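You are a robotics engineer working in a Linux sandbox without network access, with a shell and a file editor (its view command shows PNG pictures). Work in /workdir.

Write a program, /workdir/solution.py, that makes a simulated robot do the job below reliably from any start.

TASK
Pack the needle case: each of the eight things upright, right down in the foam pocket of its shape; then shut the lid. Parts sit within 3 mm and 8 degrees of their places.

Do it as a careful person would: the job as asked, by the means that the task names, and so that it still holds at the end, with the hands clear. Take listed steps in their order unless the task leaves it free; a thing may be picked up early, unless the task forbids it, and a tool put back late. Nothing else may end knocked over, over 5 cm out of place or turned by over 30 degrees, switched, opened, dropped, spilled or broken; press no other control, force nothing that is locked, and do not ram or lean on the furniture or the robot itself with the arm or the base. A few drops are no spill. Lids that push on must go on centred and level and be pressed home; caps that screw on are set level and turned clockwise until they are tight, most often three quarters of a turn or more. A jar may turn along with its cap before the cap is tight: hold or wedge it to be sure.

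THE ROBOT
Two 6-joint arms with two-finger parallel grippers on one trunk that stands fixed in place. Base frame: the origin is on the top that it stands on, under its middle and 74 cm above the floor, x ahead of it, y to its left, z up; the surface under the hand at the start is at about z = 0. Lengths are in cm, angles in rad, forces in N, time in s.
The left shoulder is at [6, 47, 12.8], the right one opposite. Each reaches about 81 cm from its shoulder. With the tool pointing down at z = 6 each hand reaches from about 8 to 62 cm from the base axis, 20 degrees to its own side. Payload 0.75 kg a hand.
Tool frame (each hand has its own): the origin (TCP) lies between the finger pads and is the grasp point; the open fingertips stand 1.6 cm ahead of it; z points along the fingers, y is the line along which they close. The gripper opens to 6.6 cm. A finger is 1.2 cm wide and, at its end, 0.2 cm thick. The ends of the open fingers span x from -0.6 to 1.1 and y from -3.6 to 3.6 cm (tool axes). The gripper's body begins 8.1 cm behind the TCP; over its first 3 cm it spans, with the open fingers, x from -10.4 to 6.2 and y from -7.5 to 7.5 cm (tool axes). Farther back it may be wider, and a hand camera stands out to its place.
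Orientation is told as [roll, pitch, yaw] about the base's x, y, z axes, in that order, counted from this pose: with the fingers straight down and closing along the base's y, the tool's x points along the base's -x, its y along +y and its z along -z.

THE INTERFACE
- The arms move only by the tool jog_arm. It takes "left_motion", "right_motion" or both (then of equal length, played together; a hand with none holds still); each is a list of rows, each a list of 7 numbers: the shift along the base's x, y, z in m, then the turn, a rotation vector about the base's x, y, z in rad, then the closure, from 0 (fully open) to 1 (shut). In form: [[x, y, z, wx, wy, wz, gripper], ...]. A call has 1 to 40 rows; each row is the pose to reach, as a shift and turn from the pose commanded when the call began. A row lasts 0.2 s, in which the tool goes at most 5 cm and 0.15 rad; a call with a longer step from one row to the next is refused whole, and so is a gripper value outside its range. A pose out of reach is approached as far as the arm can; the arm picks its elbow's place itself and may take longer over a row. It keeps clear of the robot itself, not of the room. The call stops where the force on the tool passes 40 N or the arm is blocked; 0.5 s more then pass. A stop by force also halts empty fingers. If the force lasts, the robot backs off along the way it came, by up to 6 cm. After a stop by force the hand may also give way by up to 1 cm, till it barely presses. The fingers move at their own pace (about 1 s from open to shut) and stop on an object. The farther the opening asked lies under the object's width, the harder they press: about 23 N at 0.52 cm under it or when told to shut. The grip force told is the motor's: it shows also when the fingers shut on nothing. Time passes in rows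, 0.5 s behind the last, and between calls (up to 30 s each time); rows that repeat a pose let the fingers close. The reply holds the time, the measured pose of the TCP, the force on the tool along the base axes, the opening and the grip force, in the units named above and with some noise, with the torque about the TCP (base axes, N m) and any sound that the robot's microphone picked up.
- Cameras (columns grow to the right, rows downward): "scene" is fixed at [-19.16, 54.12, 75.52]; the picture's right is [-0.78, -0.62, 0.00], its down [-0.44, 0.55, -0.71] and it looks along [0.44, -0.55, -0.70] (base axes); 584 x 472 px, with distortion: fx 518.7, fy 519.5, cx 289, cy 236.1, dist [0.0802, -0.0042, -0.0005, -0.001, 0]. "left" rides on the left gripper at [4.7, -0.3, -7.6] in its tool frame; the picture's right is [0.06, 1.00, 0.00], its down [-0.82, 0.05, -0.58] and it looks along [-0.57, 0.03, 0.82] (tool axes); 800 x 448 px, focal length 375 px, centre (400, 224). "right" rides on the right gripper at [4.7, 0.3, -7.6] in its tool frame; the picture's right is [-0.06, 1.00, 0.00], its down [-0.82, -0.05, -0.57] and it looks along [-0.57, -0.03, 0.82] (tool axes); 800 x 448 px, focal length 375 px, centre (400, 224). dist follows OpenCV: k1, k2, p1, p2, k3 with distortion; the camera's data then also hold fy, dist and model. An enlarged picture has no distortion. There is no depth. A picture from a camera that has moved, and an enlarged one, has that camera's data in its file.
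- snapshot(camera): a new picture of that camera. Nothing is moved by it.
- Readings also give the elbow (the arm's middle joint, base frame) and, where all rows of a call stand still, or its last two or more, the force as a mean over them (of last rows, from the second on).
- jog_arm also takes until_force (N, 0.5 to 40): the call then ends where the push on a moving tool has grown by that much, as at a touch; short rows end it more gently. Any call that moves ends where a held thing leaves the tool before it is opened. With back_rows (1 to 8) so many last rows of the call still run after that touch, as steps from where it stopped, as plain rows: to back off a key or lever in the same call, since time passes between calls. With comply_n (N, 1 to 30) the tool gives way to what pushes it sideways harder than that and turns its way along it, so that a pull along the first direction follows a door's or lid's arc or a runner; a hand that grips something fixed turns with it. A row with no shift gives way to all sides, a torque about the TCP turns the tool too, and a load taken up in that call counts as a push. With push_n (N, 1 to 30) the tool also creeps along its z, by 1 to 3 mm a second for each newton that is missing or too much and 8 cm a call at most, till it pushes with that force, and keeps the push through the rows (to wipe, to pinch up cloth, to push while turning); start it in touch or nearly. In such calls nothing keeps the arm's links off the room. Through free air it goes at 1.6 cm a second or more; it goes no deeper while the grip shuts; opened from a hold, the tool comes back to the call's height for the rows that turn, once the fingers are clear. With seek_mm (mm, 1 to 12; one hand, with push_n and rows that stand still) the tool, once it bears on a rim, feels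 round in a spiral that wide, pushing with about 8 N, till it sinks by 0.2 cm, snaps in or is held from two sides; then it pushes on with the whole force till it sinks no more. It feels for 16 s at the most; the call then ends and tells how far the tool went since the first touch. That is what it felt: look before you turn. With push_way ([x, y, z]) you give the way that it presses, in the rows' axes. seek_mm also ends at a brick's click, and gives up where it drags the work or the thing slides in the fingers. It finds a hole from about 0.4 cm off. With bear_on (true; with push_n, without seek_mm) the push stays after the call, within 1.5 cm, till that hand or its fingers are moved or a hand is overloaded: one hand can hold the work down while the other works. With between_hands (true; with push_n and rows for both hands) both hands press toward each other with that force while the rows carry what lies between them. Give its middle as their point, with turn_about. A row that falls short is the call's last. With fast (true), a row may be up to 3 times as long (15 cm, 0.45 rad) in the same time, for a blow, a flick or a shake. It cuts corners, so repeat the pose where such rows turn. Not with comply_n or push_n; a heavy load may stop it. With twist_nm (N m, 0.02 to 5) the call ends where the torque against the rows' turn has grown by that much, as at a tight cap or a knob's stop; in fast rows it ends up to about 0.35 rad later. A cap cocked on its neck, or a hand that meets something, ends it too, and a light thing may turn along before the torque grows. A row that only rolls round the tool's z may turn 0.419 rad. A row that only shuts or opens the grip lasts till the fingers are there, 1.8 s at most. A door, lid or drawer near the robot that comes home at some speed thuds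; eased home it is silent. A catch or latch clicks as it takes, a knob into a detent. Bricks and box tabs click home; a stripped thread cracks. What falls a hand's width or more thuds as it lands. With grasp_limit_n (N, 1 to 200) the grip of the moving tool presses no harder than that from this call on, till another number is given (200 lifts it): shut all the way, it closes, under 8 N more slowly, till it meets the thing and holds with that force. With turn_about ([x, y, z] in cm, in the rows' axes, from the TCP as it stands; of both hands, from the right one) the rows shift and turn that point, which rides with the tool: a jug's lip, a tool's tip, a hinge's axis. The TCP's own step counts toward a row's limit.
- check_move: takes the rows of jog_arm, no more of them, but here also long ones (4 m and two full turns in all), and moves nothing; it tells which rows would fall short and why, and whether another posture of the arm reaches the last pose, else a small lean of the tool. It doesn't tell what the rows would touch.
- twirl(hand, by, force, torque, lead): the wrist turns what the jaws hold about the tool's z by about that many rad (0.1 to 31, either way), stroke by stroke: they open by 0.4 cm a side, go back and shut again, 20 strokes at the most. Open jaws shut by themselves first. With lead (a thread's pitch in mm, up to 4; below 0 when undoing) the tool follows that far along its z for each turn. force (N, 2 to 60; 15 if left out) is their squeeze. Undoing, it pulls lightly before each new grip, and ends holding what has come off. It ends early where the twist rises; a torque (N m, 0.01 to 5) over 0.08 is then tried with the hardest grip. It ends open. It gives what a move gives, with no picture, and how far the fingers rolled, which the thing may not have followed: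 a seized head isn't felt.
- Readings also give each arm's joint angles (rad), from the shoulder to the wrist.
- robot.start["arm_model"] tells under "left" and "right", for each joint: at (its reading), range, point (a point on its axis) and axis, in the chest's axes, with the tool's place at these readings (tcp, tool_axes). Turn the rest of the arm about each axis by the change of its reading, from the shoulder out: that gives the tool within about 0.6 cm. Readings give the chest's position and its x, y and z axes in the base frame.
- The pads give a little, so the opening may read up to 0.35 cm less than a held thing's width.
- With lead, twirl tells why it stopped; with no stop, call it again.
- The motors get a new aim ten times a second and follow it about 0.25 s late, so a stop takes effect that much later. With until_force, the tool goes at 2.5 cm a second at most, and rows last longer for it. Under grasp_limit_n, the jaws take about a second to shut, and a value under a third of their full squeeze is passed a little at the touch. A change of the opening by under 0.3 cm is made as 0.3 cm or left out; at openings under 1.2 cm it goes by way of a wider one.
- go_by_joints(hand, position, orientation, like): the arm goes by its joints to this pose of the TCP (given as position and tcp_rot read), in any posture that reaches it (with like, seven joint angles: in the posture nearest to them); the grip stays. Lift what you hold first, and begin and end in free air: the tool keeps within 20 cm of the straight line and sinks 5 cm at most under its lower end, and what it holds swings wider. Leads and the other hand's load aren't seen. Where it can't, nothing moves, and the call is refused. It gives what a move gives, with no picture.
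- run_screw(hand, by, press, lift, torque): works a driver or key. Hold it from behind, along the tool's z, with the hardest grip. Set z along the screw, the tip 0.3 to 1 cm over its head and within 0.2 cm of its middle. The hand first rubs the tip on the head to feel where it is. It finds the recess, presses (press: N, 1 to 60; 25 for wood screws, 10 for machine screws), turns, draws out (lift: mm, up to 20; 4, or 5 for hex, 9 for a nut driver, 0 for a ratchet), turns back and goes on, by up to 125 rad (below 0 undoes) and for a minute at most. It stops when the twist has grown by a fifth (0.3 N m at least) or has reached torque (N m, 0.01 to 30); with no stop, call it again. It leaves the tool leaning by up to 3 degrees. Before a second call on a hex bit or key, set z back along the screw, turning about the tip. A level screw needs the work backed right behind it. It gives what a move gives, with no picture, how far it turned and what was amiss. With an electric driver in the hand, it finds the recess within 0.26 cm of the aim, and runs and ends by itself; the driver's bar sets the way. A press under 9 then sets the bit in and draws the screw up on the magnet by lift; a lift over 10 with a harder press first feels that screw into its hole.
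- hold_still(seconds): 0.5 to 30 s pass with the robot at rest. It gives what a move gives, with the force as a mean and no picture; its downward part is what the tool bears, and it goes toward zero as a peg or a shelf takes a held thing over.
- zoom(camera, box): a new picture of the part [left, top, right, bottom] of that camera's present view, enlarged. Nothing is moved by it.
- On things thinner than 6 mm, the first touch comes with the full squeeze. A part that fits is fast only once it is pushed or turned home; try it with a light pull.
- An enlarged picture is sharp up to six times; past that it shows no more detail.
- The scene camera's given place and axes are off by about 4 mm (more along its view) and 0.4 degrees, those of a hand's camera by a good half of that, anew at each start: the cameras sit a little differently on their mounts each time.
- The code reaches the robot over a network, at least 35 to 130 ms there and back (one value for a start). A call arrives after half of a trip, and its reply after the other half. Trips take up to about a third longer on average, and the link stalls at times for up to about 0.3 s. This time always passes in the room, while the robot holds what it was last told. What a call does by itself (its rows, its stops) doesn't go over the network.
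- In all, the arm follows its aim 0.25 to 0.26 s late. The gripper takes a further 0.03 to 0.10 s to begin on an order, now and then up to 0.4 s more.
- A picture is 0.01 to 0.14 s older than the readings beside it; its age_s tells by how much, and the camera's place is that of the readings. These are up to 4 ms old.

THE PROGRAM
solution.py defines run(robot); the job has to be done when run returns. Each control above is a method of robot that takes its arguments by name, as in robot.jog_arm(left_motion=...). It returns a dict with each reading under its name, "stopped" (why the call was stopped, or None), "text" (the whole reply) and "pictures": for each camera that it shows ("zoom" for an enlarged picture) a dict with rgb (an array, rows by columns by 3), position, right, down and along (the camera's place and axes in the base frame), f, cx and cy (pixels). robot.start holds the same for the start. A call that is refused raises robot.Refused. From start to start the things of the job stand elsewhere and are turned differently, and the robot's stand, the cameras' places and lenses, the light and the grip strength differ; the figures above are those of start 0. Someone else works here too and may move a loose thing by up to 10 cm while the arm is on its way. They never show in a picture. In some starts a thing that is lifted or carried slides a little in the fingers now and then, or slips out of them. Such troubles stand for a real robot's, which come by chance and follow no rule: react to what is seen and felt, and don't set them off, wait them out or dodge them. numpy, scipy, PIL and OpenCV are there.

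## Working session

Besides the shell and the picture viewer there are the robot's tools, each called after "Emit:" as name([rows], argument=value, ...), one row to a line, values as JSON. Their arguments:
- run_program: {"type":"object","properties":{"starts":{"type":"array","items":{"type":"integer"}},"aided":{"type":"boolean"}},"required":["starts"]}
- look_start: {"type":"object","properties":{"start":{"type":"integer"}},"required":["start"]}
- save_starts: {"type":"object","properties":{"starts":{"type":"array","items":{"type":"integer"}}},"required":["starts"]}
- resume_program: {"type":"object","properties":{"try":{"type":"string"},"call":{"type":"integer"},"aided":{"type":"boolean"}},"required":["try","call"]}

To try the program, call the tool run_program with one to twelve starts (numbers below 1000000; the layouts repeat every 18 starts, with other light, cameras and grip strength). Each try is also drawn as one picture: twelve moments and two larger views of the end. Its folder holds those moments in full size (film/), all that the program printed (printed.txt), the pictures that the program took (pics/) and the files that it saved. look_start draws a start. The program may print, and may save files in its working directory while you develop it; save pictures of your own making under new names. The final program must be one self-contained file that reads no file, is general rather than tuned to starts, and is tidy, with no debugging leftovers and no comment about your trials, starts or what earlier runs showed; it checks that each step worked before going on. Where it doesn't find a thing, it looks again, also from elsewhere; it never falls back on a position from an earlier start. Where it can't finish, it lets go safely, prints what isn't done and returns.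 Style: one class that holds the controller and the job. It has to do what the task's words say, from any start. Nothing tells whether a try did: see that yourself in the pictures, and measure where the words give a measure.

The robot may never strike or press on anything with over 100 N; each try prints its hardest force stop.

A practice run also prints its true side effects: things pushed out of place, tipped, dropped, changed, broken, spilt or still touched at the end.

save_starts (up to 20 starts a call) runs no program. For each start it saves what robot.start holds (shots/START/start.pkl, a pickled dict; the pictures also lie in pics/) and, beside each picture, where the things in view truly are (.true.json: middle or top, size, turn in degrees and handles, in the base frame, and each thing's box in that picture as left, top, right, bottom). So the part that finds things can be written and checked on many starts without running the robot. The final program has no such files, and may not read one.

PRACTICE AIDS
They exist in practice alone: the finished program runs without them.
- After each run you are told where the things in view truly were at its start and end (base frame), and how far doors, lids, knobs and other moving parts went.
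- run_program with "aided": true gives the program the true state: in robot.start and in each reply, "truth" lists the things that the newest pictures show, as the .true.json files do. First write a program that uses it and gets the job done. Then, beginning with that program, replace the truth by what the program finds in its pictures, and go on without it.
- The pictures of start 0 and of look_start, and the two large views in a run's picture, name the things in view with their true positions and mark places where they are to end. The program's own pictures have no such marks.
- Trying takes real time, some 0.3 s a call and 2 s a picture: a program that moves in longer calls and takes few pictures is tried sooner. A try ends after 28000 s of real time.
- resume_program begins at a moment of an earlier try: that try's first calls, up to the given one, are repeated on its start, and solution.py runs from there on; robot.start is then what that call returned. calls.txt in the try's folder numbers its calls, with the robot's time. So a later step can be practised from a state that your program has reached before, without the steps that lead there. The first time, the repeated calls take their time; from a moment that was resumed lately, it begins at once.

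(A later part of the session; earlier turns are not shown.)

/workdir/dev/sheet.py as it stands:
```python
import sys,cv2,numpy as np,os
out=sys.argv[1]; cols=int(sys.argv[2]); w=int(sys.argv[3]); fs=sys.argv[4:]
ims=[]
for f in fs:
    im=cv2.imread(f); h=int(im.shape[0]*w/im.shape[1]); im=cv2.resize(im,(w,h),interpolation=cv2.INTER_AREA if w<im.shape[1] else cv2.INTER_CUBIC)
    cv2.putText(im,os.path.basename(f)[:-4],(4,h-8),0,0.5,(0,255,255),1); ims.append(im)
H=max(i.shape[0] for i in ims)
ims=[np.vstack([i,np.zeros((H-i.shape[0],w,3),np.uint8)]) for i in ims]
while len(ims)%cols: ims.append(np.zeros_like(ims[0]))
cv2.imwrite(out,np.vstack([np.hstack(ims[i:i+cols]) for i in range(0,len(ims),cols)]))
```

```bash
cd /workdir && cat src/40_things.py src/50_plan.py
```

```text
    # ------------------------------------------------------------------------------------------ the things

    def silhouette(self, view, kind, pose):
        """The slabs of a thing from far to near: their points, their pixels and whether they are coloured.
        What lies below the foam's top is raised to it."""
        height = carry(inverse(pose), view.pose[:3, 3])[0, Z]
        floor = self.support(pose[:3, 3])
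        slabs = []
        for points, coloured in sorted(kind.slabs, key=lambda slab: -np.abs(slab[0][:, Z] - height).min()):
            placed = carry(pose, points)
            if placed[:, Z].max() > floor:
                placed[:, Z] = np.maximum(placed[:, Z], floor - 0.2)
                slabs.append((points, pixels_of(view, placed), coloured))
        return slabs

    def support(self, points):
        """The height of the surface under points."""
        local = carry(inverse(self.case_pose()), points).reshape(np.shape(points))
        return FOAM_Z * (self.case_known & (np.abs(local[..., :2]) < [CASE_X, CASE_Y]).all(-1))

    def own_colour(self, view, kind, but=None):
        """Where a view has a thing's colour, and where that tells nothing, since the pockets' floors or
        packed things have it too."""
        usable = np.ones(view.free.shape, np.float32)
        for pocket in self.pockets if self.case_known else []:
            seat = self.seated(pocket).pose
            if pocket.filled and pocket is not but:
                for _, pixels, _ in self.silhouette(view, pocket.kind, seat):
                    paint(usable, pixels, 0)
            elif kind is WEIGHT and pocket is not but:
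                rim = pocket_edge(pocket.kind)[0] * 1.15 + [0, 0, FOAM_Z - seat[Z, 3]]
                paint(usable, pixels_of(view, carry(seat, rim)), 0)
        return colour_mask(view, kind.colour), cv2.erode(usable, np.ones((5, 5)))

    def rate(self, view, kind, poses, reach, boxes, masks):
        """How well a thing covers its colour in a view at each pose, if it may shift across the view by
        `reach`. Gives for each the score up to one, the shift in pixels and the share that can be seen."""
        shapes = [self.silhouette(view, kind, pose) for pose in poses]
        depth = carry(inverse(view.pose) @ poses[0], [0, 0, kind.half[Z]])[0, Z]
        cell, border = max(0.16 * view.focal / max(depth, 5), 0.7), int(reach / 0.16)
        everything = np.clip(np.vstack([pixels for shape in shapes for _, pixels, _ in shape] + [view.centre] * (not any(shapes))), -150, 950)
        low = everything.min(0) - 6 * cell
        columns, rows = ((everything.max(0) - low) / cell + 7).astype(int)
        pixels = low + cell * grid(np.arange(-border, rows + border), np.arange(-border, columns + border))[:, ::-1]
        ahead = view.pose[:3, 3] + rays(view, pixels) * max(depth - length(kind.half), 1)
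        pixels = pixels.reshape(rows + 2 * border, -1, 2)
        usable = sample(masks[1], pixels) * self.shows(view, ahead, boxes).reshape(pixels.shape[:2])
        colour = sample(masks[0], pixels) * usable
        results = []
        for shape in shapes:
            drawn = np.zeros((rows, columns), np.float32)
            for _, outline, coloured in shape:
                paint(drawn, (outline - low) / cell, int(coloured))
            hit, seen, around = (cv2.matchTemplate(image, pattern, cv2.TM_CCORR) for image, pattern in (
                (colour, drawn), (usable, drawn), (colour, cv2.dilate(drawn, np.ones((11, 11))))))
            scores = 2 * hit / (0.9 * seen + around + 0.1 * drawn.sum() + 1)
            _, score, _, place = cv2.minMaxLoc(scores)
            results.append((score, cell * (np.array(place) - border), seen[place[::-1]] / (drawn.sum() + 1)))
        return results

    def match_thing(self, view, kind, boxes, masks, pose, radius):
        """Finds the borders of a thing's colour near where they would lie at a pose."""
        slabs = self.silhouette(view, kind, pose)
        labels = np.zeros(view.free.shape, np.float32)
        for number, (_, pixels, _) in enumerate(slabs, 1):
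            paint(labels, pixels, number)
        coloured = np.array([False] + [slab[2] for slab in slabs])
        parts = [(np.zeros((0, 3)), np.zeros((0, 2)), np.zeros((0, 2)), np.zeros(0, bool))]
        for number, (points, pixels, _) in enumerate(slabs, 1):
            hull = cv2.convexHull(pixels.astype(np.float32), returnPoints=False).ravel()
            sides = pixels[np.roll(hull, -1)] - pixels[hull]
            ends = np.cumsum(length(sides))
            spots = np.linspace(0, ends[-1], int(np.clip(ends[-1] / 4, 12, 120)), endpoint=False)
            side = np.searchsorted(ends, spots, 'right')
            share = 1 - ((ends[side] - spots) / length(sides[side]))[:, None]
            points = points[hull[side]] * (1 - share) + points[np.roll(hull, -1)[side]] * share
            at = pixels_of(view, carry(pose, points))
            normals = sides[side][:, ::-1] * [1, -1] / length(sides[side])[:, None]
            inner, outer = np.round(sample(labels, np.round([at - 2 * normals, at + 2.5 * normals]))).astype(int)
            keep = (inner == number) & (outer < number) & self.shows(view, carry(pose, points), boxes)
            border = coloured[inner] != coloured[outer]
            keep &= border | (outer == 0)
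            parts.append((points[keep], at[keep], normals[keep] * (1 if coloured[number] else -1), border[keep]))
        points, pixels, normals, border = (np.concatenate(part) for part in zip(*parts))
        if not len(points):
            return points, pixels, normals
        lines, offsets = profiles(view.image, pixels, normals, radius)
        inside, _ = profiles(masks[0], pixels - 2.5 * normals, normals, radius)
        outside, _ = profiles(masks[0] * masks[1], pixels + 3 * normals, normals, radius)
        preference = np.where(border[:, None], 0.15 + inside, 0.3) * (1.05 - outside) * np.exp(-(offsets / radius) ** 2)
        found, strength = peaks(length(lines[:, 4:] - lines[:, :-4]), preference[:, 2:-2], offsets[2:-2])
        good = strength > 2
        return points[good], (pixels + found[:, None] * normals)[good], normals[good]

    def fit_thing(self, view, kind, guesses, frame, spread, reach, boxes, pocket=None):
        """The best fit of a thing in a view, from guesses that are each a pose and a handicap. It may
        differ from them by the spread, which is given as shifts and turns in a frame."""
        masks = self.own_colour(view, kind, pocket)
        ratings = self.rate(view, kind, [pose for pose, _ in guesses], reach, boxes, masks)
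        order = np.argsort([handicap - score for (_, handicap), (score, _, _) in zip(guesses, ratings)])
        corners, scale = (CORNERS + [0, 0, 1]) * kind.half, view.focal / length(view.pose[:3, 3] - frame[:3, 3])
        fits = []
        for index in order[:2]:
            (pose, handicap), (_, offset, _) = guesses[index], ratings[index]

            def place(step, start=inverse(frame) @ pose):
                return frame @ nudge(step) @ start

            stages = [(20, self.pinned(corners, pixels_of(view, carry(pose, corners)) + offset))]
            stages += [(max(3.0, size * scale), lambda *where: self.match_thing(view, kind, boxes, masks, *where))
                       for size in (0.3, 0.18, 0.1, 0.06)]
            step, _, fitting = converge(view, place, np.diag(spread) ** 2, stages, max(1.2, 0.07 * scale))
            (score, _, seen), = self.rate(view, kind, [place(step)], 0, boxes, masks)
            fits.append(Record(kind=kind, pose=place(step), score=(score - handicap) * (fitting >= 8), seen=seen,
                               fitting=fitting))
        return max(fits, key=lambda fit: fit.score)

    def sightings(self, view):
        """The loose things that a view shows, the clearest first."""
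        found, boxes = [], self.covers(view)
        for kind in KINDS:
            if all(pocket.filled for pocket in self.pockets if pocket.kind is kind):
                continue
            colour, usable = self.own_colour(view, kind)
            blobs = cv2.morphologyEx(colour * usable * view.free, cv2.MORPH_CLOSE, np.ones((5, 5)))
            _, _, stats, centres = cv2.connectedComponentsWithStats(blobs.astype(np.uint8))
            for area, way in zip(stats[1:, cv2.CC_STAT_AREA], rays(view, centres[1:])):
                for level in (0.0, FOAM_Z)[:1 if view.camera == 'scene' else 2]:
                    depth = (level + kind.half[Z] - view.pose[Z, 3]) / min(way[Z], -0.01)
                    spot = view.pose[:3, 3] + depth * way
                    if (area > 12 and 0.8 < area * (depth / view.focal) ** 2 < 60 and self.support(spot) == level
                            and -10 < spot[X] < 75 and abs(spot[Y]) < 60):
                        found.append(self.fit_loose(view, kind, shift(spot[X], spot[Y], level), boxes))
        things = []
        for thing in sorted(found, key=lambda thing: -thing.score):
            if thing.score > 0.66 and all(length(middle(thing) - middle(other)) > 3.5 for other in things):
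                things.append(thing)
        return things

    def fit_loose(self, view, kind, place, boxes):
        """The best fit of a thing that lies in any way near a place on the table or on the foam."""
        guesses, handicap = [], 0.035 + 0.7 * length(view.pose[:3, 3] - place[:3, 3]) / view.focal
        for lying, steps in resting(kind):
            upright = abs(lying[Z, Z]) > 0.5
            yaws = [0] if upright and kind.turns == ROUND else circle(24)[:24 // kind.turns if upright else 24]
            guesses += [(place @ turn(Z, yaw) @ lying, handicap * (steps > 0)) for yaw in yaws]
        spread = [3, 3, 0.04, 0.004, 0.004, 0.2] if place[Z, 3] == 0 else [3, 3, 0.7, 0.2, 0.2, 0.2]
        return self.fit_thing(view, kind, guesses, place, spread, 2.2, boxes)

    def observe(self, view):
        """Updates the list of loose things from a view, and gives those that it shows."""
        things, kept = self.sightings(view), []
        for old in self.loose:
            again = [new for new in things if length(middle(new) - middle(old)) < 3.5]
            if again and again[0].seen < min(0.6, old.seen):
                things = [new for new in things if new is not again[0]]
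                kept.append(old)
            elif not again:
                (score, _, seen), = self.rate(view, old.kind, [old.pose], 1.5, self.covers(view),
                                              self.own_colour(view, old.kind))
                if seen < 0.7 or score > 0.4 or view.camera == 'scene':
                    kept.append(old)
        self.loose = []
        for thing in things + kept:
            if self.missing(thing.kind) > 0:
                self.loose.append(thing)
        return things

    def missing(self, kind):
        """How many things of a kind are not accounted for."""
        wanted = sum(pocket.kind is kind and not pocket.filled for pocket in self.pockets)
        return wanted - sum(thing.kind is kind for thing in self.loose)

    def search(self, around=None):
        """Looks over the table, first near a place if one is given, until no thing is missing."""
        spots = grid(np.arange(-2, 68, 3), np.arange(-51, 52, 3), [1.5])
        spots[:, Z] += self.support(spots)
        spots = spots[distances(spots, self.room_boxes() + self.lid_boxes(self.lid_angle)) > 1]
        worth = np.full(len(spots), 1.0)
        if around is not None:
            worth += 300 * np.exp(-length(spots[:, :2] - around[:2]) ** 2 / 100)
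        for attempt in range(16):
            if not any(self.missing(kind) for kind in KINDS):
                return
            if attempt % 5 == 2:
                for arm in ARMS:
                    self.park(arm)
                self.observe(self.look('scene'))
                continue
            options = []
            for arm in ARMS:
                for spot in spots[self.random.choice(len(spots), 4, p=worth / worth.sum())]:
                    near = length(spots - spot) < 22
                    poses, seen = self.viewpoints(arm, spots[near], 24, 42)
                    gains = seen @ worth[near] * (1 + (self.tool(arm)[Z, 3] < 22))
                    options.append((gains.max(initial=0), arm, poses, gains))
            view = self.visit(*max(options, key=lambda option: option[0])[1:])
            self.fit_case(view)
            self.observe(view)
            worth[self.shows(view, spots, self.covers(view)) & (length(spots - view.pose[:3, 3]) < 55)] *= 0.03

    # ------------------------------------------------------------------------------------------ choosing grips

    def holds(self, arm, thing, grips, taking, but=None):
        """For each grip, the lowest price of taking or leaving a thing with it, the tool's pose and the gap.

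        To take a thing, the fingers may stand askew to it; it then turns as they close.
        """
        skews = np.array([0, -0.25, 0.25, -0.5, 0.5][:5 if taking and thing.kind.turns != ROUND else 1])
        spun = moved(thing.pose @ shift(z=thing.kind.half[Z]), np.outer(skews, [0, 0, 0, 0, 0, 1]))
        stands = (spun @ shift(z=-thing.kind.half[Z]))[:, None] @ alike(thing.kind)
        poses = stands.reshape(-1, 1, 4, 4) @ np.array([grip.pose for grip in grips])
        skews, widths = np.repeat(np.abs(skews), thing.kind.turns)[:, None], np.array([grip.width for grip in grips])
        gaps = np.minimum(widths + (TAKING_ROOM if taking else LEAVING_ROOM) + 4 * skews, OPEN)
        lean = np.arccos(np.clip(-poses[..., Z, Z], -1, 1))
        sight = poses[..., :2, :3] @ (self.hands[arm].mount - PINCH)[:3, 3] / 10
        end_on = np.exp(-(length(sight) / 0.3) ** 2)
        prices = 3 * lean ** 2 + 1.5 * end_on + 14 * skews + 0.3 * length(poses[..., :3, X] - self.tool(arm)[:3, X])
        prices[(lean > 1.2) | (np.abs(poses[..., Z, Y]) > 0.35) | (widths + 5 * skews > 6)] = np.inf
        for stage in (poses, self.before(poses)):
            good = np.isfinite(prices)
            prices[good] += self.strain(arm, stage[good], gaps[good], self.obstacles(but))
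        best = prices.argmin(0), np.arange(len(grips))
        return prices[best] + [grip.price / 2 for grip in grips], poses[best], gaps[best]

    def before(self, poses):
        """From where the hand comes to tool poses: over the case from above, elsewhere along its fingers."""
        over_case = self.support((poses @ PINCH)[..., :3, 3]) > 0
        return np.where(over_case[..., None, None], HOVER @ poses, poses @ BACK)

    def plan(self, thing, pocket):
        """The best next move of a thing toward a pocket: into it, or to a place on the table from which it
        can be gripped better. Its price is infinite if there is none."""
        kind, seat = thing.kind, self.seated(pocket)
        takes = {arm: self.holds(arm, thing, kind.grips, True, thing)[0] for arm in ARMS}
        gives = {arm: self.holds(arm, seat, kind.grips, False, thing)[0] for arm in ARMS}
        best = min((Record(price=(takes[arm] + gives[arm]).min(), arm=arm, thing=thing, pocket=pocket, goal=seat,
                           grip=kind.grips[(takes[arm] + gives[arm]).argmin()]) for arm in ARMS),
                   key=lambda move: move.price)
        ideal = 9 + sum(min(prices.min() for prices in ends.values()) for ends in (takes, gives))
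        if best.price <= ideal:
            return best

        def link(ends, stop, taking):
            """The lowest price, with arm and grip, for a move between one of the ends and the stop."""
            options = [(np.inf, None, None)]
            for arm, prices in ends.items():
                chosen = [index for index in np.argsort(prices)[:40] if np.isfinite(prices[index])]
                if chosen:
                    totals = prices[chosen] + self.holds(arm, stop, [kind.grips[i] for i in chosen], taking, thing)[0]
                    options.append((totals.min(), arm, kind.grips[chosen[totals.argmin()]]))
            return min(options, key=lambda option: option[0])

        ways = resting(kind)
        steps_now = max(ways, key=lambda way: np.abs(way[0][Z, :2]) @ np.abs(thing.pose[Z, :2])
                        + way[0][Z, Z] * thing.pose[Z, Z])[1]
        ways = [way for way in ways if way[1] == max(steps_now - 1, 0)]
        for count, place in enumerate(self.free_places(thing, 150)):
            lying, steps = ways[count % len(ways)]
            stop = Record(kind=kind, pose=place @ lying)
            first, arm, grip = link(takes, stop, False)
            if first + 6 < best.price:
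                price = 6 + first + min(link(gives, stop, True)[0], 60 if steps < steps_now else np.inf)
                if price < best.price:
                    best = Record(price=price, arm=arm, thing=thing, pocket=None, goal=stop, grip=grip)
            if best.price < ideal + 0.1 * count:
                break
        return best

    def free_places(self, thing, count):
        """Poses on the table, turned at random, where there is room for a thing."""
        spots = self.random.uniform([12, -42, 3], [54, 42, 3], (6 * count, 3))
        spots = spots[distances(spots, self.obstacles(thing)[1:]) > length(thing.kind.half) + 3][:count]
        return shift(spots[:, X], spots[:, Y]) @ turn(Z, self.random.uniform(0, 2 * np.pi, len(spots)))

    def next_move(self):
        """The move to make next. Pockets that are hard to reach come first, and those that gave trouble last."""
        def order(pocket):
            place = self.seated(pocket).pose[:2, 3]
            return pocket.failures, -min(length(place - [SHOULDER_X, side * SHOULDER_Y]) for side in SIDE.values())

        for pocket in sorted((pocket for pocket in self.pockets if not pocket.filled), key=order):
            moves = [self.plan(thing, pocket) for thing in self.loose if thing.kind is pocket.kind]
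            if any(np.isfinite(move.price) for move in moves):
                return pocket, min(moves, key=lambda move: move.price)
        return None, None
```

```bash
cd /workdir && cat src/60_handling.py src/90_run.py dev/wrap.py dev/whole.py dev/build.sh
```

```text
    # ------------------------------------------------------------------------------------------ taking and placing

    def hold(self, arm, thing, grip, taking):
        """The tool's pose and the gap with which to take or leave a thing in this grip."""
        (price,), (pose,), (gap,) = self.holds(arm, thing, [grip], taking, thing)
        if np.isinf(price):
            raise self.Trouble(f'the {arm} hand has no room for the {thing.kind.name}')
        return pose, gap

    def is_near(self, arm, pose):
        miss = change(self.tool(arm) @ PINCH, pose @ PINCH)
        return length(miss[:3]) < 1.6 and length(miss[3:]) < 0.35

    def holding(self, arm):
        return self.hands[arm].held is not None and self.reading[arm + '_finger_gap'] > 0.8

    def take(self, arm, thing, grip):
        """Comes up to a thing, measures it afresh, grips it and lifts it."""
        pose, gap = self.hold(arm, thing, grip, True)
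        for _ in range(4):
            self.set_gap(arm, gap)
            self.travel(arm, self.before(pose))
            view = self.look(arm)
            self.fit_case(view)
            same = [new for new in self.observe(view) if new.kind is thing.kind
                    and length(middle(new) - middle(thing)) < 12]
            if not same:
                self.loose = [other for other in self.loose if other is not thing]
                raise self.Trouble(f'the {thing.kind.name} is not where it was')
            thing = min(same, key=lambda new: length(middle(new) - middle(thing)))
            pose, gap = self.hold(arm, thing, grip, True)
            if self.is_near(arm, self.before(pose)):
                break
        else:
            raise self.Trouble(f'the {thing.kind.name} does not stay in one place')
        self.set_gap(arm, gap)
        start = self.before(pose)
        self.settle(arm, start, 0.25)
        self.settle(arm, moved(start, 0.45 * change(start, pose)), 0.2)
        self.glide(arm, pose, 0.4, free=False)
        if length(change(self.tool(arm) @ PINCH, pose @ PINCH)[:3]) > 0.7:
            raise self.Trouble(f'the fingers met something at the {thing.kind.name}')
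        self.settle(arm, pose, 0.12, tries=2)
        if not -0.6 < self.set_gap(arm, 0) - grip.width < 0.4:
            raise self.Trouble(f'the fingers did not close on the {thing.kind.name}')
        held = self.hands[arm].held = Record(kind=thing.kind, grip=grip, pose=inverse(grip.pose))
        self.loose = [other for other in self.loose if other is not thing]
        standing = pose @ held.pose
        standing[:2, 3] += change(pose @ PINCH, self.tool(arm) @ PINCH)[:2] * 0.5
        view = self.look_closer(view, Record(kind=held.kind, pose=view.pose @ inverse(view.mount) @ held.pose))
        fit = self.fit_thing(view, held.kind, [(standing, 0)], shift(*standing[:3, 3]),
                             [0.3, 0.3, 0.06, 0.008, 0.008, 0.04], 0.6, self.covers(view))
        held.pose = held.anchor = view.mount @ inverse(view.pose) @ (fit.pose if fit.score > 0.6 else standing)
        self.lift(arm)

    def lift(self, arm):
        """Raises the hand straight up as far as there is room, to its hovering height at the most."""
        poses = shift(z=np.linspace(1, HOVER[Z, 3], 6)) @ self.tool(arm)
        joints = solve_joints(arm, poses)
        clear = self.clearances(arm, joints, self.reading[arm + '_finger_gap'], self.obstacles()).min(1)
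        good = np.cumprod((reserve(joints) > -0.05) & (clear > min(clear[0], 0.5) - 0.3))
        self.glide(arm, poses[max(good.sum() - 1, 0)], 0.5)

    def measure_held(self, arm):
        """Looks how the thing lies in the fingers; it may have slid or swung."""
        held = self.hands[arm].held
        if not self.holding(arm):
            raise self.Trouble(f'the {held.kind.name} has left the fingers')
        view = self.look(arm)
        self.fit_case(view)
        view = self.look_closer(view, Record(kind=held.kind, pose=view.pose @ inverse(view.mount) @ held.pose))
        tool = view.pose @ inverse(view.mount)
        pinch = shift(*(tool @ PINCH)[:3, 3]) @ turn(Z, np.arctan2(-tool[X, Y], tool[Y, Y]))
        guesses = [(pinch @ shift(z=-slide) @ turn(Y, swing) @ inverse(pinch) @ tool @ held.anchor,
                    0.05 * abs(swing) + 0.02 * slide)
                   for swing, slide in grid([0, -0.2, 0.2, -0.45, 0.45, -0.8, 0.8], [0, 0.8])]
        slid = self.fit_thing(view, held.kind, guesses[:1], pinch, [0.05, 0.04, 0.3, 0.006, 0.012, 0.006], 0, [])
        shifted = self.fit_thing(view, held.kind, guesses, pinch, [0.3, 0.08, 0.5, 0.02, 0.15, 0.02], 1.0, [])
        if max(slid.score, shifted.score) < 0.65:
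            raise self.Trouble(f'the {held.kind.name} is not seen well in the fingers')
        held.pose = inverse(tool) @ slid.pose
        if shifted.fitting > 1.15 * slid.fitting + 5 or shifted.score > slid.score + 0.04:
            held.pose = held.anchor = inverse(tool) @ shifted.pose

    def bring(self, arm, goal):
        """Carries the held thing to above a goal. Gives the tool's pose that will put it there."""
        held = self.hands[arm].held
        for attempt in range(5):
            pose, _ = self.hold(arm, goal, Record(pose=inverse(held.pose), width=held.grip.width, price=0), False)
            if attempt and self.is_near(arm, self.above(arm, pose)):
                return pose
            self.travel(arm, self.above(arm, pose))
            self.measure_held(arm)
        raise self.Trouble(f'the {held.kind.name} does not stay still in the fingers')

    def above(self, arm, pose):
        """The pose from which the hand lowers a thing."""
        return HOVER @ pose if self.support((pose @ PINCH)[:3, 3]) else shift(z=2.0) @ pose

    def let_go(self, arm):
        """Opens the fingers a little, draws them back and opens them wide."""
        hand = self.hands[arm]
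        self.set_gap(arm, max(self.reading[arm + '_finger_gap'], hand.held.grip.width) + LEAVING_ROOM)
        hand.held = None
        self.glide(arm, self.before(self.tool(arm)), 0.5)

    def set_down(self, arm, goal):
        """Puts the held thing on the table."""
        pose = self.bring(arm, goal)
        self.settle(arm, shift(z=0.6) @ pose, 0.15)
        self.glide(arm, shift(z=-0.15) @ pose, 0.25, free=False)
        self.loose.append(Record(kind=goal.kind, pose=self.tool(arm) @ self.hands[arm].held.pose, seen=0))
        self.let_go(arm)

    def press(self, arm, pose, height):
        """Lowers the held thing to a height over the tool pose that seats it. If it catches, it is pressed
        lightly and rocked in small circles. Tells whether it got there."""
        self.glide(arm, shift(z=height - 0.3) @ pose, 0.25, free=False)
        for radius in (0.2, 0.35, None):
            above = change(pose @ PINCH, self.tool(arm) @ PINCH)[Z]
            if above < height + 0.25 or radius is None:
                return above < height + 0.25
            angles, swell = np.arange(1, 25) * np.pi / 4, np.sin(np.linspace(0.3, np.pi, 24)) ** 0.5
            steps = np.c_[radius * np.cos(angles), radius * np.sin(angles), np.zeros((24, 3)), 0.03 * np.sin(0.7 * angles)]
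            centre = shift(z=max(height - 0.3, above - 0.7)) @ pose @ PINCH
            self.drive(arm, solve_joints(arm, moved(centre, steps * np.nan_to_num(swell)[:, None]) @ inverse(PINCH)), free=False)

    def insert(self, arm, pocket):
        """Lowers the held thing into its pocket until it stands on the floor, and checks it there."""
        depth = FOAM_Z - pocket.seat[Z, 3]
        for attempt in range(8):
            aside = shift(*0.09 * np.sqrt(attempt) * np.array([np.cos(2.4 * attempt), np.sin(2.4 * attempt)]))
            pose = aside @ self.bring(arm, self.seated(pocket))
            self.settle(arm, shift(z=depth + 0.45) @ pose, 0.05)
            entered = self.press(arm, pose, depth - 0.6)
            self.doubt[CASE, CASE] += np.diag([0.05, 0.05, 0.003]) ** 2
            if entered:
                pose[:2, 3] += change(pose @ PINCH, self.tool(arm) @ PINCH)[:2] / 2
                self.press(arm, pose, 0)
                break
            self.glide(arm, HOVER @ pose, 0.5)
        else:
            raise self.Trouble(f'the {pocket.kind.name} does not go into its pocket')
        self.let_go(arm)
        pocket.filled = True
        self.check(self.look(arm), pocket)

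    def check(self, view, pocket):
        """Measures how the thing sits in a pocket. If it isn't right down and upright, it counts as loose."""
        self.fit_case(view)
        view = self.look_closer(view, self.seated(pocket))
        seat, boxes = self.seated(pocket).pose, self.covers(view)
        guesses = [(shift(z=rise) @ seat, 0.02 * rise) for rise in (0, 0.6, 1.2, 2.2)]
        fit = self.fit_thing(view, pocket.kind, guesses, seat, [0.1, 0.1, 0.5, 0.06, 0.06, 0.04], 0.4, boxes, pocket)
        miss = change(seat, fit.pose)
        if fit.score < 0.6 or length(miss[:2]) > 0.4 or miss[Z] > 0.25 or length(miss[3:5]) > 0.12:
            pocket.filled = False
            if fit.score > 0.7:
                self.loose.append(fit)
            raise self.Trouble(f'the {pocket.kind.name} does not sit right in its pocket')

    def recover(self, arm):
        """After trouble, sets down what the hand holds and draws it back."""
        hand = self.hands[arm]
        if self.holding(arm):
            self.lift(arm)
            goals = [Record(kind=hand.held.kind, pose=place) for place in self.free_places(hand.held, 60)]
            grip = Record(pose=inverse(hand.held.pose), width=hand.held.grip.width, price=0)
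            self.set_down(arm, min(goals, key=lambda goal: self.holds(arm, goal, [grip], False)[0][0]
                                   + 0.1 * length(change(self.tool(arm), goal.pose)[:3])))
        else:
            hand.held = None
            self.set_gap(arm, max(hand.gap, self.reading[arm + '_finger_gap'] + TAKING_ROOM))
            if self.tool(arm)[Z, 3] < 9:
                self.glide(arm, self.before(self.tool(arm)), 0.5)

    def pack(self):
        """Fills the pockets one by one."""
        for _ in range(40):
            pocket, move = self.next_move()
            if move is None:
                return
            try:
                self.take(move.arm, move.thing, move.grip)
                if move.pocket is None:
                    self.set_down(move.arm, move.goal)
                else:
                    self.insert(move.arm, pocket)
            except self.Trouble as trouble:
                print(f'Trying again: {trouble}.')
                pocket.failures += 0.5
                place = self.tool(move.arm)[:3, 3]
                self.recover(move.arm)
                self.search(place)

    def survey(self):
        """Finds the walls, the case and the things, and calibrates both arms."""
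        self.find_walls(self.view_of('scene', self.robot.start['pictures']['scene']))
        for arm in ARMS:
            self.rise(arm)
        for arm in ARMS:
            self.park(arm)
        self.locate_case(self.look('scene'), anew=True)
        for arm in ARMS:
            self.calibrate(arm, 6)
            self.park(arm)
        view = self.look('scene')
        self.locate_case(view)
        self.find_walls(view)
        self.observe(view)
        self.search()


def run(robot):
    Packer(robot).work()
import sys, time, pickle, traceback; sys.path.insert(0,'/workdir')
from packer import *
import packer
np.set_printoptions(precision=2,suppress=True,linewidth=200)
NAME={k.name:k for k in KINDS}
def short(k): return k.name.split()[-1]
class Spy:
    """counts calls and keeps the newest truth"""
    def __init__(s,r): s.r=r; s.start=r.start; s.n=0; s.truth=r.start.get('truth'); s.Refused=r.Refused
    def __getattr__(s,name):
        def f(**kw):
            s.n+=1; o=getattr(s.r,name)(**kw)
            if o.get('truth') is not None: s.truth=o['truth']
            if o.get('stopped'): print(f'[{s.n}] STOPPED',o['stopped'])
            t=[l for l in o['text'].split('\n') if any(w in l for w in ('reach','sound','hear','click','thud'))]
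            if t: print(f'[{s.n}] TEXT',t)
            return o
        return f
class Dev(Packer):
    pics=True; verbose=False
    def __init__(s,robot):
        super().__init__(Spy(robot)); s.k=0
    def p(s,*a): print(f'[{s.robot.n}]',*a)
    def true_of(s,kind,near):
        c=[t for t in (s.robot.truth or []) if t['name']==kind.name]
        return min(c,key=lambda t:length(np.array(t['centre'])-near)) if c else None
    def look(s,camera):
        v=super().look(camera); v.n=s.robot.n; s.lastview=v; return v
    def look_closer(s,view,thing):
        v=super().look_closer(view,thing); v.n=s.robot.n; s.lastview=v; return v
    def save(s,view,tag,fits=(),case=False):
        if not s.pics: return
        im=np.clip(view.image[:,:,::-1]*1.2,0,255).astype(np.uint8).copy()
        for f in fits:
            for P,uv,c in s.silhouette(view,f.kind,f.pose): cv2.polylines(im,[cv2.convexHull(np.clip(uv*16,-99999,99999).astype(np.int32))],True,(255,255,0),1,shift=4)
        if case and s.case_known:
            C=s.case_pose(); P,_,y=case_edges(carry(inverse(C),view.pose[:3,3])[0],[k for k in s.pockets if not k.filled]); P=carry(C,P); ok=s.shows(view,P,s.lid_boxes(s.lid_angle))
            for u in pixels_of(view,P[ok]): cv2.circle(im,(int(round(u[0])),int(round(u[1]))),1,(255,0,255),-1)
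        cv2.imwrite(f'd{getattr(view,"n",0):04d}_{tag}.jpg',im)
    def fit_case(s,view,guess=None):
        b=s.case_pose(); v0=view.pose.copy(); ok=super().fit_case(view,guess); n=view.case_points
        if n[1]>40 and (s.verbose or (not ok and n[1]>90) or length(change(b,s.case_pose())[:2])>.3): s.p('case',view.camera,ok,int(n[0]),n[1],'cam',change(v0,view.pose)*[1,1,1,57,57,57],'case',change(b,s.case_pose())[[0,1,5]]*[1,1,57])
        if guess is not None or (not ok and n[1]>80): s.save(view,'case',case=True)
        return ok
    def observe(s,view):
        th=super().observe(view); out=[]
        for t in th:
            m=middle(t); tr=s.true_of(t.kind,m)
            out.append('%s(%.1f,%.1f %.2f/%.1f%s%s)'%(short(t.kind),m[0],m[1],t.score,t.seen,'' if t.pose[2,2]>.95 else ' UP%s'%t.pose[2,:3].round(1),' err%.1f'%length(m-tr['centre']) if tr else ''))
        s.p('obs',view.camera,*out); s.save(view,'obs',th); return th
    def fit_thing(s,*a,**k):
        f=super().fit_thing(*a,**k); s.prevfit=getattr(s,'lastfit',None); s.lastfit=f; return f
    def measure_held(s,arm):
        h=s.hands[arm].held; b=h.pose.copy()
        try: super().measure_held(arm)
        finally:
            if s.holding(arm):
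                v=s.lastview; f=Record(kind=h.kind,pose=v.pose@inverse(v.mount)@h.pose); m=middle(f); tr=s.true_of(h.kind,m); A,B=s.prevfit,s.lastfit; Hh=shift(z=h.kind.half[2])
                s.p('held',short(h.kind),'SLIP' if h.anchor is h.pose else '','%.2f/%d %.2f/%d'%(A.score,A.fitting,B.score,B.fitting),'d',change(b@Hh,h.pose@Hh)[[0,1,2,4]]*[1,1,1,57],'B-A',change(A.pose@Hh,B.pose@Hh)[:5]*[1,1,1,57,57],*(['err',s.rel(m)-s.trel(tr['centre']),'tilt %.1f vs'%np.degrees(np.arccos(min(1,f.pose[2,2]))),tr['tilt']] if tr else []))
                s.save(v,'held',[f],True)
    def rel(s,m): return carry(inverse(s.case_pose()),m)[0]
    def trel(s,m): return carry(inverse(truecase(s.robot.start['truth'])),m)[0]
    def press(s,arm,pose,height):
        n=s.robot.n; ok=super().press(arm,pose,height); s.p('press %.1f'%height,ok,s.robot.n-n,change(pose@PINCH,s.tool(arm)@PINCH)[:3]); return ok
    def check(s,view,pocket):
        try: super().check(view,pocket)
        finally:
            f=s.lastfit; seat=s.seated(pocket); tr=s.true_of(pocket.kind,middle(seat))
            s.p('CHECK',short(pocket.kind),pocket.filled,'%.2f'%f.score,change(seat.pose,f.pose)*[1,1,1,57,57,57],*(['true',s.trel(tr['centre'])-s.rel(middle(seat)),tr['tilt']] if tr else []))
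            s.save(s.lastview,'check',[f],True)
    def settle(s,arm,pose,*a,**k):
        n=s.robot.n; m=super().settle(arm,pose,*a,**k)
        if s.verbose or length(m[:2])>.2: s.p('settle',s.robot.n-n,m)
        return m
    def glide(s,arm,pose,pace=0.7,free=True):
        super().glide(arm,pose,pace,free)
        if not free and s.verbose: s.p('contact glide',change(pose@PINCH,s.tool(arm)@PINCH)*[1,1,1,57,57,57],s.reading[arm+'_ft_force'])
    def next_move(s):
        pk,m=super().next_move()
        if m: s.p('=== MOVE',short(pk.kind),m.arm,'%.1f'%m.price,'direct' if m.pocket else 'RELAY %s'%m.goal.pose[:3,3],'w',m.grip.width,'lean %.0f'%np.degrees(np.arccos(-m.grip.pose[2,2])))
        return pk,m
def truecase(T):
    c=[t for t in T if t['name']=='needle case'][0]; return shift(*c['centre'][:2])@turn(Z,np.radians(c['yaw']))@shift(0,1.4)
import sys; sys.path.insert(0,'/workdir/dev')
from wrap import *
def run(robot):
    d=Dev(robot)
    try:
        d.survey()
        d.pack()
        for a in ARMS: d.park(a)
    except Exception: traceback.print_exc(file=sys.stdout)
    d.p('done',[int(k.filled) for k in d.pockets],time.process_time())
    pickle.dump({k:v for k,v in d.__dict__.items() if k in('bias','doubt','walls','white')},open('state.pkl','wb'))
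#!/bin/bash
cd /workdir; cat src/*.py > packer.py; python3 -c "import packer"
```

```bash
cd /workdir && cut -c1-230 runs/009_start0/printed.txt | head -120; ls runs/009_start0 | head -100 | tr '\n' ' '
```

```text
[5] case scene True 318 349 cam [ 0.   -0.   -0.3  -0.1   0.35  0.  ] case [-0.62  0.08 -1.08]
[8] case left True 470 492 cam [ 0.04 -0.01 -0.71  1.41 -0.12 -0.43] case [ 0.09 -0.42 -0.03]
[42] obs scene brush(12.1,-15.9 0.94/1.0 err0.3) drive(9.5,3.7 0.93/1.0 err0.1) weight(27.0,-27.0 0.92/1.0 err0.3) centre(13.8,31.2 0.88/1.0 err0.2) centre(52.5,-32.4 0.86/1.0 err0.3) box(27.2,-46.2 0.86/1.0 err0.3) box(20.5,26.7 
[42] === MOVE drive left 3.8 direct w 1.6 lean 10
[47] obs left brush(12.1,-16.0 0.93/0.8 err0.2) drive(9.4,3.7 0.93/0.9 err0.2)
[58] held drive  0.91/106 0.91/109 d [-0.03 -0.   -0.   -0.17] B-A [ 0.   -0.01 -0.02 -0.17 -0.08] err [-0.02 -0.03 -0.16] tilt 0.2 vs 0
[64] settle 6 [-0.05  0.21  0.05]
[66] press 1.8 True 2 [ 0.02 -0.02  2.02]
[68] press 0.0 True 2 [-0.01 -0.01  0.07]
[72] CHECK drive True 0.94 [ 0.    0.02 -0.03  0.35  0.37 -0.12] true [ 0.04 -0.06  0.  ] 0
[72] === MOVE box right 2.8 direct w 3.2 lean 5
[77] obs right centre(53.0,-32.3 0.91/1.0 err0.2) box(27.5,-46.2 0.79/1.0 err0.0)
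[86] held box  0.83/226 0.83/226 d [ 0.    0.01 -0.   -0.01] B-A [-0.    0.    0.    0.08  0.  ] err [-0.05 -0.06  0.04] tilt 0.9 vs 1
[94] press 1.0 True 2 [-0.08 -0.06  0.45]
[95] press 0.0 True 1 [ 0.01  0.09 -0.01]
[99] CHECK box True 0.90 [ 0.    0.06  0.03 -0.42 -0.48  0.15] true [-0.02  0.13  0.  ] 0
[99] === MOVE box left 4.7 direct w 3.2 lean 20
[104] obs left box(20.3,26.6 0.92/1.0 err0.3)
[119] held box  0.82/198 0.82/197 d [-0.01 -0.    0.    0.18] B-A [ 0.   -0.   -0.   -0.17  0.03] err [-0.07  0.02  0.01] tilt 1.2 vs 1
[126] press 1.0 True 1 [-0.07  0.    0.68]
[127] press 0.0 True 1 [-0.06  0.03  0.05]
[131] CHECK box True 0.90 [-0.04  0.05  0.1  -0.11  0.06 -0.4 ] true [0.01 0.02 0.  ] 0
[131] === MOVE bottle left 4.9 direct w 1.6 lean 40
[135] obs left centre(13.7,31.2 0.93/1.0 err0.3) bottle(9.8,17.2 0.92/0.8 err0.3)
[146] held bottle  0.80/199 0.80/197 d [ 0.02 -0.03  0.01  0.16] B-A [-0.   -0.   -0.   -0.37  0.04] err [-0.03  0.04 -0.03] tilt 0.3 vs 1
[151] press 2.4 True 2 [0.   0.07 2.12]
[152] press 0.0 True 1 [ 0.01 -0.07 -0.04]
[156] CHECK bottle True 0.81 [ 0.05 -0.01 -0.13 -0.59  1.57 -0.05] true [ 0.12 -0.03  0.  ] 0
[156] === MOVE brush right 3.0 direct w 2.2 lean 5
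[162] obs right brush(12.1,-16.1 0.94/0.8 err0.2)
[169] STOPPED stopped in row 1 (right hand): the held thing left the tool; the commanded pose is now the measured one
Trying again: the right arm was stopped: stopped in row 1 (right hand): the held thing left the tool; the commanded pose is now the measured one.
[173] obs right weight(27.1,-27.0 0.94/1.0 err0.1) brush(8.7,-15.3 0.74/0.4 err0.7)
[173] === MOVE centre left 4.3 direct w 3.8 lean 10
[177] obs left centre(13.6,31.1 0.91/1.0 err0.3)
[192] held centre  0.91/133 0.91/131 d [ 0.01 -0.   -0.03  0.08] B-A [-0.   -0.    0.01  0.01  0.06] err [ 0.01  0.01 -0.01] tilt 0.7 vs 1
[199] press 0.4 True 1 [-0.04 -0.04  0.53]
[200] press 0.0 True 1 [-0.02 -0.02  0.06]
[204] CHECK centre True 0.94 [-0.01 -0.01 -0.1   0.06  0.31 -0.01] true [ 0.   -0.14  0.  ] 0
[204] === MOVE centre right 4.1 direct w 3.8 lean 15
[209] obs right centre(52.8,-32.3 0.92/1.0 err0.1)
[222] held centre  0.85/126 0.83/133 d [-0.06  0.07 -0.03  0.07] B-A [ 0.01  0.02 -0.02 -0.17  0.34] err [-0.06  0.07 -0.04] tilt 0.4 vs 0
[228] settle 6 [ 0.22 -0.09  0.07]
[231] press 0.4 True 3 [-0.04  0.1   0.07]
[232] press 0.0 True 1 [-0.03  0.05  0.07]
[236] CHECK centre True 0.94 [-0.05  0.06 -0.01 -0.83  0.31 -0.06] true [0.07 0.02 0.  ] 0
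[236] === MOVE weight right 1.7 direct w 2.4 lean 10
[239] obs right weight(27.1,-26.9 0.96/0.9 err0.2)
[252] held weight  0.79/101 0.79/104 d [-0.   -0.02  0.01 -0.18] B-A [-0.03 -0.03  0.05  0.94 -0.93] err [-0.09 -0.04 -0.04] tilt 0.4 vs 0
[257] press 0.8 True 2 [ 0.01 -0.08  0.04]
[258] press 0.0 True 1 [ 0.03  0.13 -0.06]
[262] CHECK weight True 0.96 [-0.01  0.07 -0.02 -0.57 -0.24  0.3 ] true [0.11 0.09 0.05] 0
[262] === MOVE brush right 3.2 direct w 2.2 lean 5
[265] obs right brush(8.2,-15.8 0.94/0.7 err1.2)
[276] held brush  0.80/40 0.79/47 d [ 0.02 -0.03  0.04  0.2 ] B-A [-0.05 -0.01  0.08 -0.11  1.55] err [-1.3   0.38  0.58] tilt 0.3 vs 87
[280] press 1.0 False 3 [0.17 0.42 1.6 ]
[284] held brush  0.82/44 0.81/55 d [ 0.01 -0.    0.05  0.01] B-A [-0.02 -0.01  0.09 -0.13  1.81] err [-1.28  0.46  0.5 ] tilt 0.1 vs 88
[293] press 1.0 False 3 [0.21 0.36 1.56]
[297] held brush  0.83/44 0.82/55 d [ 0.01  0.01  0.05 -0.01] B-A [-0.07 -0.01  0.12 -0.15  1.93] err [-1.25  0.48  0.46] tilt 0.4 vs 89
[302] press 1.0 False 3 [0.09 0.26 1.49]
[306] held brush  0.85/48 0.85/59 d [-0.    0.   -0.03  0.  ] B-A [-0.02 -0.    0.1  -0.22  2.25] err [-1.22  0.42  0.53] tilt 0.3 vs 89
[315] press 1.0 False 3 [0.16 0.31 1.52]
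[319] held brush SLIP 0.84/43 0.83/55 d [-0.01 -0.01 -0.07  2.83] B-A [ 0.   -0.01  0.11 -0.28  2.84] err [-1.21  0.48  0.56] tilt 2.9 vs 88
[328] press 1.0 False 3 [0.29 0.26 1.59]
[332] held brush SLIP 0.86/37 0.85/49 d [0.13 0.02 0.19 6.6 ] B-A [-0.09  0.01 -0.01 -0.92  6.32] err [-1.2   0.5   0.36] tilt 6.6 vs 89
[341] press 1.0 False 3 [0.11 0.14 1.36]
[345] held brush  0.84/40 0.86/44 d [-0.03 -0.01 -0.1  -0.  ] B-A [ 0.13  0.05 -0.27  0.49 -3.57] err [-1.21  0.44  0.47] tilt 0.2 vs 88
[351] press 1.0 False 3 [0.15 0.13 1.48]
[355] held brush  0.85/47 0.85/43 d [0.06 0.01 0.22 0.1 ] B-A [-0.17  0.02 -0.3  -0.41  2.25] err [-1.19  0.5   0.31] tilt 0.3 vs 88
[363] press 1.0 True 2 [0.08 0.42 1.24]
[366] press 0.0 False 3 [0.05 0.42 1.27]
[370] CHECK brush False 0.90 [-0.03  0.11  0.8  -4.35 -1.36  1.84] true [ 1.21 -0.06  1.  ] 88
Trying again: the record brush does not sit right in its pocket.
[371] === MOVE brush right 4.1 direct w 2.2 lean 5
[374] obs right brush(21.2,-0.5 0.93/0.7 err2.0)
Trying again: the fingers did not close on the record brush.
[382] === MOVE brush right 3.1 direct w 2.2 lean 5
[385] obs right brush(20.5,-0.6 0.95/0.7 err2.6)
Trying again: the fingers did not close on the record brush.
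[392] === MOVE brush right 3.1 direct w 2.2 lean 5
[395] obs right brush(22.3,-0.5 0.93/0.8 err1.6)
[398] obs right
Trying again: the record brush is not where it was.
[402] obs right brush(22.7,-0.2 0.96/1.0 err0.7)
[402] === MOVE brush left 3.9 direct w 2.2 lean 5
[408] obs left
Trying again: the record brush is not where it was.
[412] obs left brush(22.4,-0.4 0.95/0.9 err0.9)
[412] === MOVE brush right 3.3 direct w 2.2 lean 5
[418] obs right
Trying again: the record brush is not where it was.
[421] obs right brush(22.3,-0.5 0.95/0.9 err1.0)
[421] === MOVE brush left 3.3 direct w 2.2 lean 0
[426] obs left
Trying again: the record brush is not where it was.
[430] obs left brush(22.5,-0.4 0.96/0.9 err0.8)
[430] === MOVE brush right 3.3 direct w 2.2 lean 5
[436] obs right
Trying again: the record brush is not where it was.
[439] obs right brush(22.6,-0.9 0.80/1.0 UP[ 0.   1.  -0.1] err0.3)
[440] done [1, 1, 1, 1, 0, 1, 1, 1] 33.660132949
calls.txt d0005_case.jpg d0008_case.jpg d0012_case.jpg d0015_case.jpg d0018_case.jpg d0021_case.jpg d0023_case.jpg d0027_case.jpg d0030_case.jpg d0032_case.jpg d0035_case.jpg d0037_case.jpg d0039_case.jpg d0042_case.jpg d0042_obs.jpg d0047_obs.jpg d0058_held.jpg d0072_check.jpg d0077_obs.jpg d0086_held.jpg d0099_check.jpg d0104_obs.jpg d0119_held.jpg d0131_check.jpg d0135_obs.jpg d0146_held.jpg d0156_check.jpg d0162_obs.jpg d0173_obs.jpg d0177_obs.jpg d0192_held.jpg d0204_check.jpg d0209_obs.jpg d0222_held.jpg d0236_check.jpg d0239_obs.jpg d0252_held.jpg d0262_check.jpg d0265_obs.jpg d0276_held.jpg d0284_held.jpg d0297_held.jpg d0306_held.jpg d0319_held.jpg d0332_held.jpg d0345_held.jpg d0355_held.jpg d0370_check.jpg d0374_obs.jpg d0385_obs.jpg d0395_obs.jpg d0398_obs.jpg d0402_obs.jpg d0408_obs.jpg d0412_obs.jpg d0418_obs.jpg d0421_obs.jpg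 d0426_obs.jpg d0430_obs.jpg d0436_obs.jpg d0439_obs.jpg film film.png pics printed.txt solution.py state.pkl 
```

```bash
cd /workdir && r=runs/009_start0 && python3 dev/sheet.py v/a.jpg 2 800 $r/d0162_obs.jpg $r/d0173_obs.jpg $r/d0265_obs.jpg $r/d0276_held.jpg $r/d0374_obs.jpg $r/d0439_obs.jpg && sed -n 160,175p $r/calls.txt | cut -c1-200
```

```text
160 359.5 s jog_arm
161 365.5 s jog_arm
162 365.6 s snapshot
163 367.0 s jog_arm
164 368.4 s jog_arm
165 370.5 s jog_arm
166 372.1 s jog_arm
167 372.1 s zoom
168 374.9 s jog_arm
169 375.9 s jog_arm
170 377.3 s jog_arm
171 380.1 s jog_arm
172 385.9 s jog_arm
173 385.9 s snapshot
174 388.0 s jog_arm
175 396.8 s jog_arm
```

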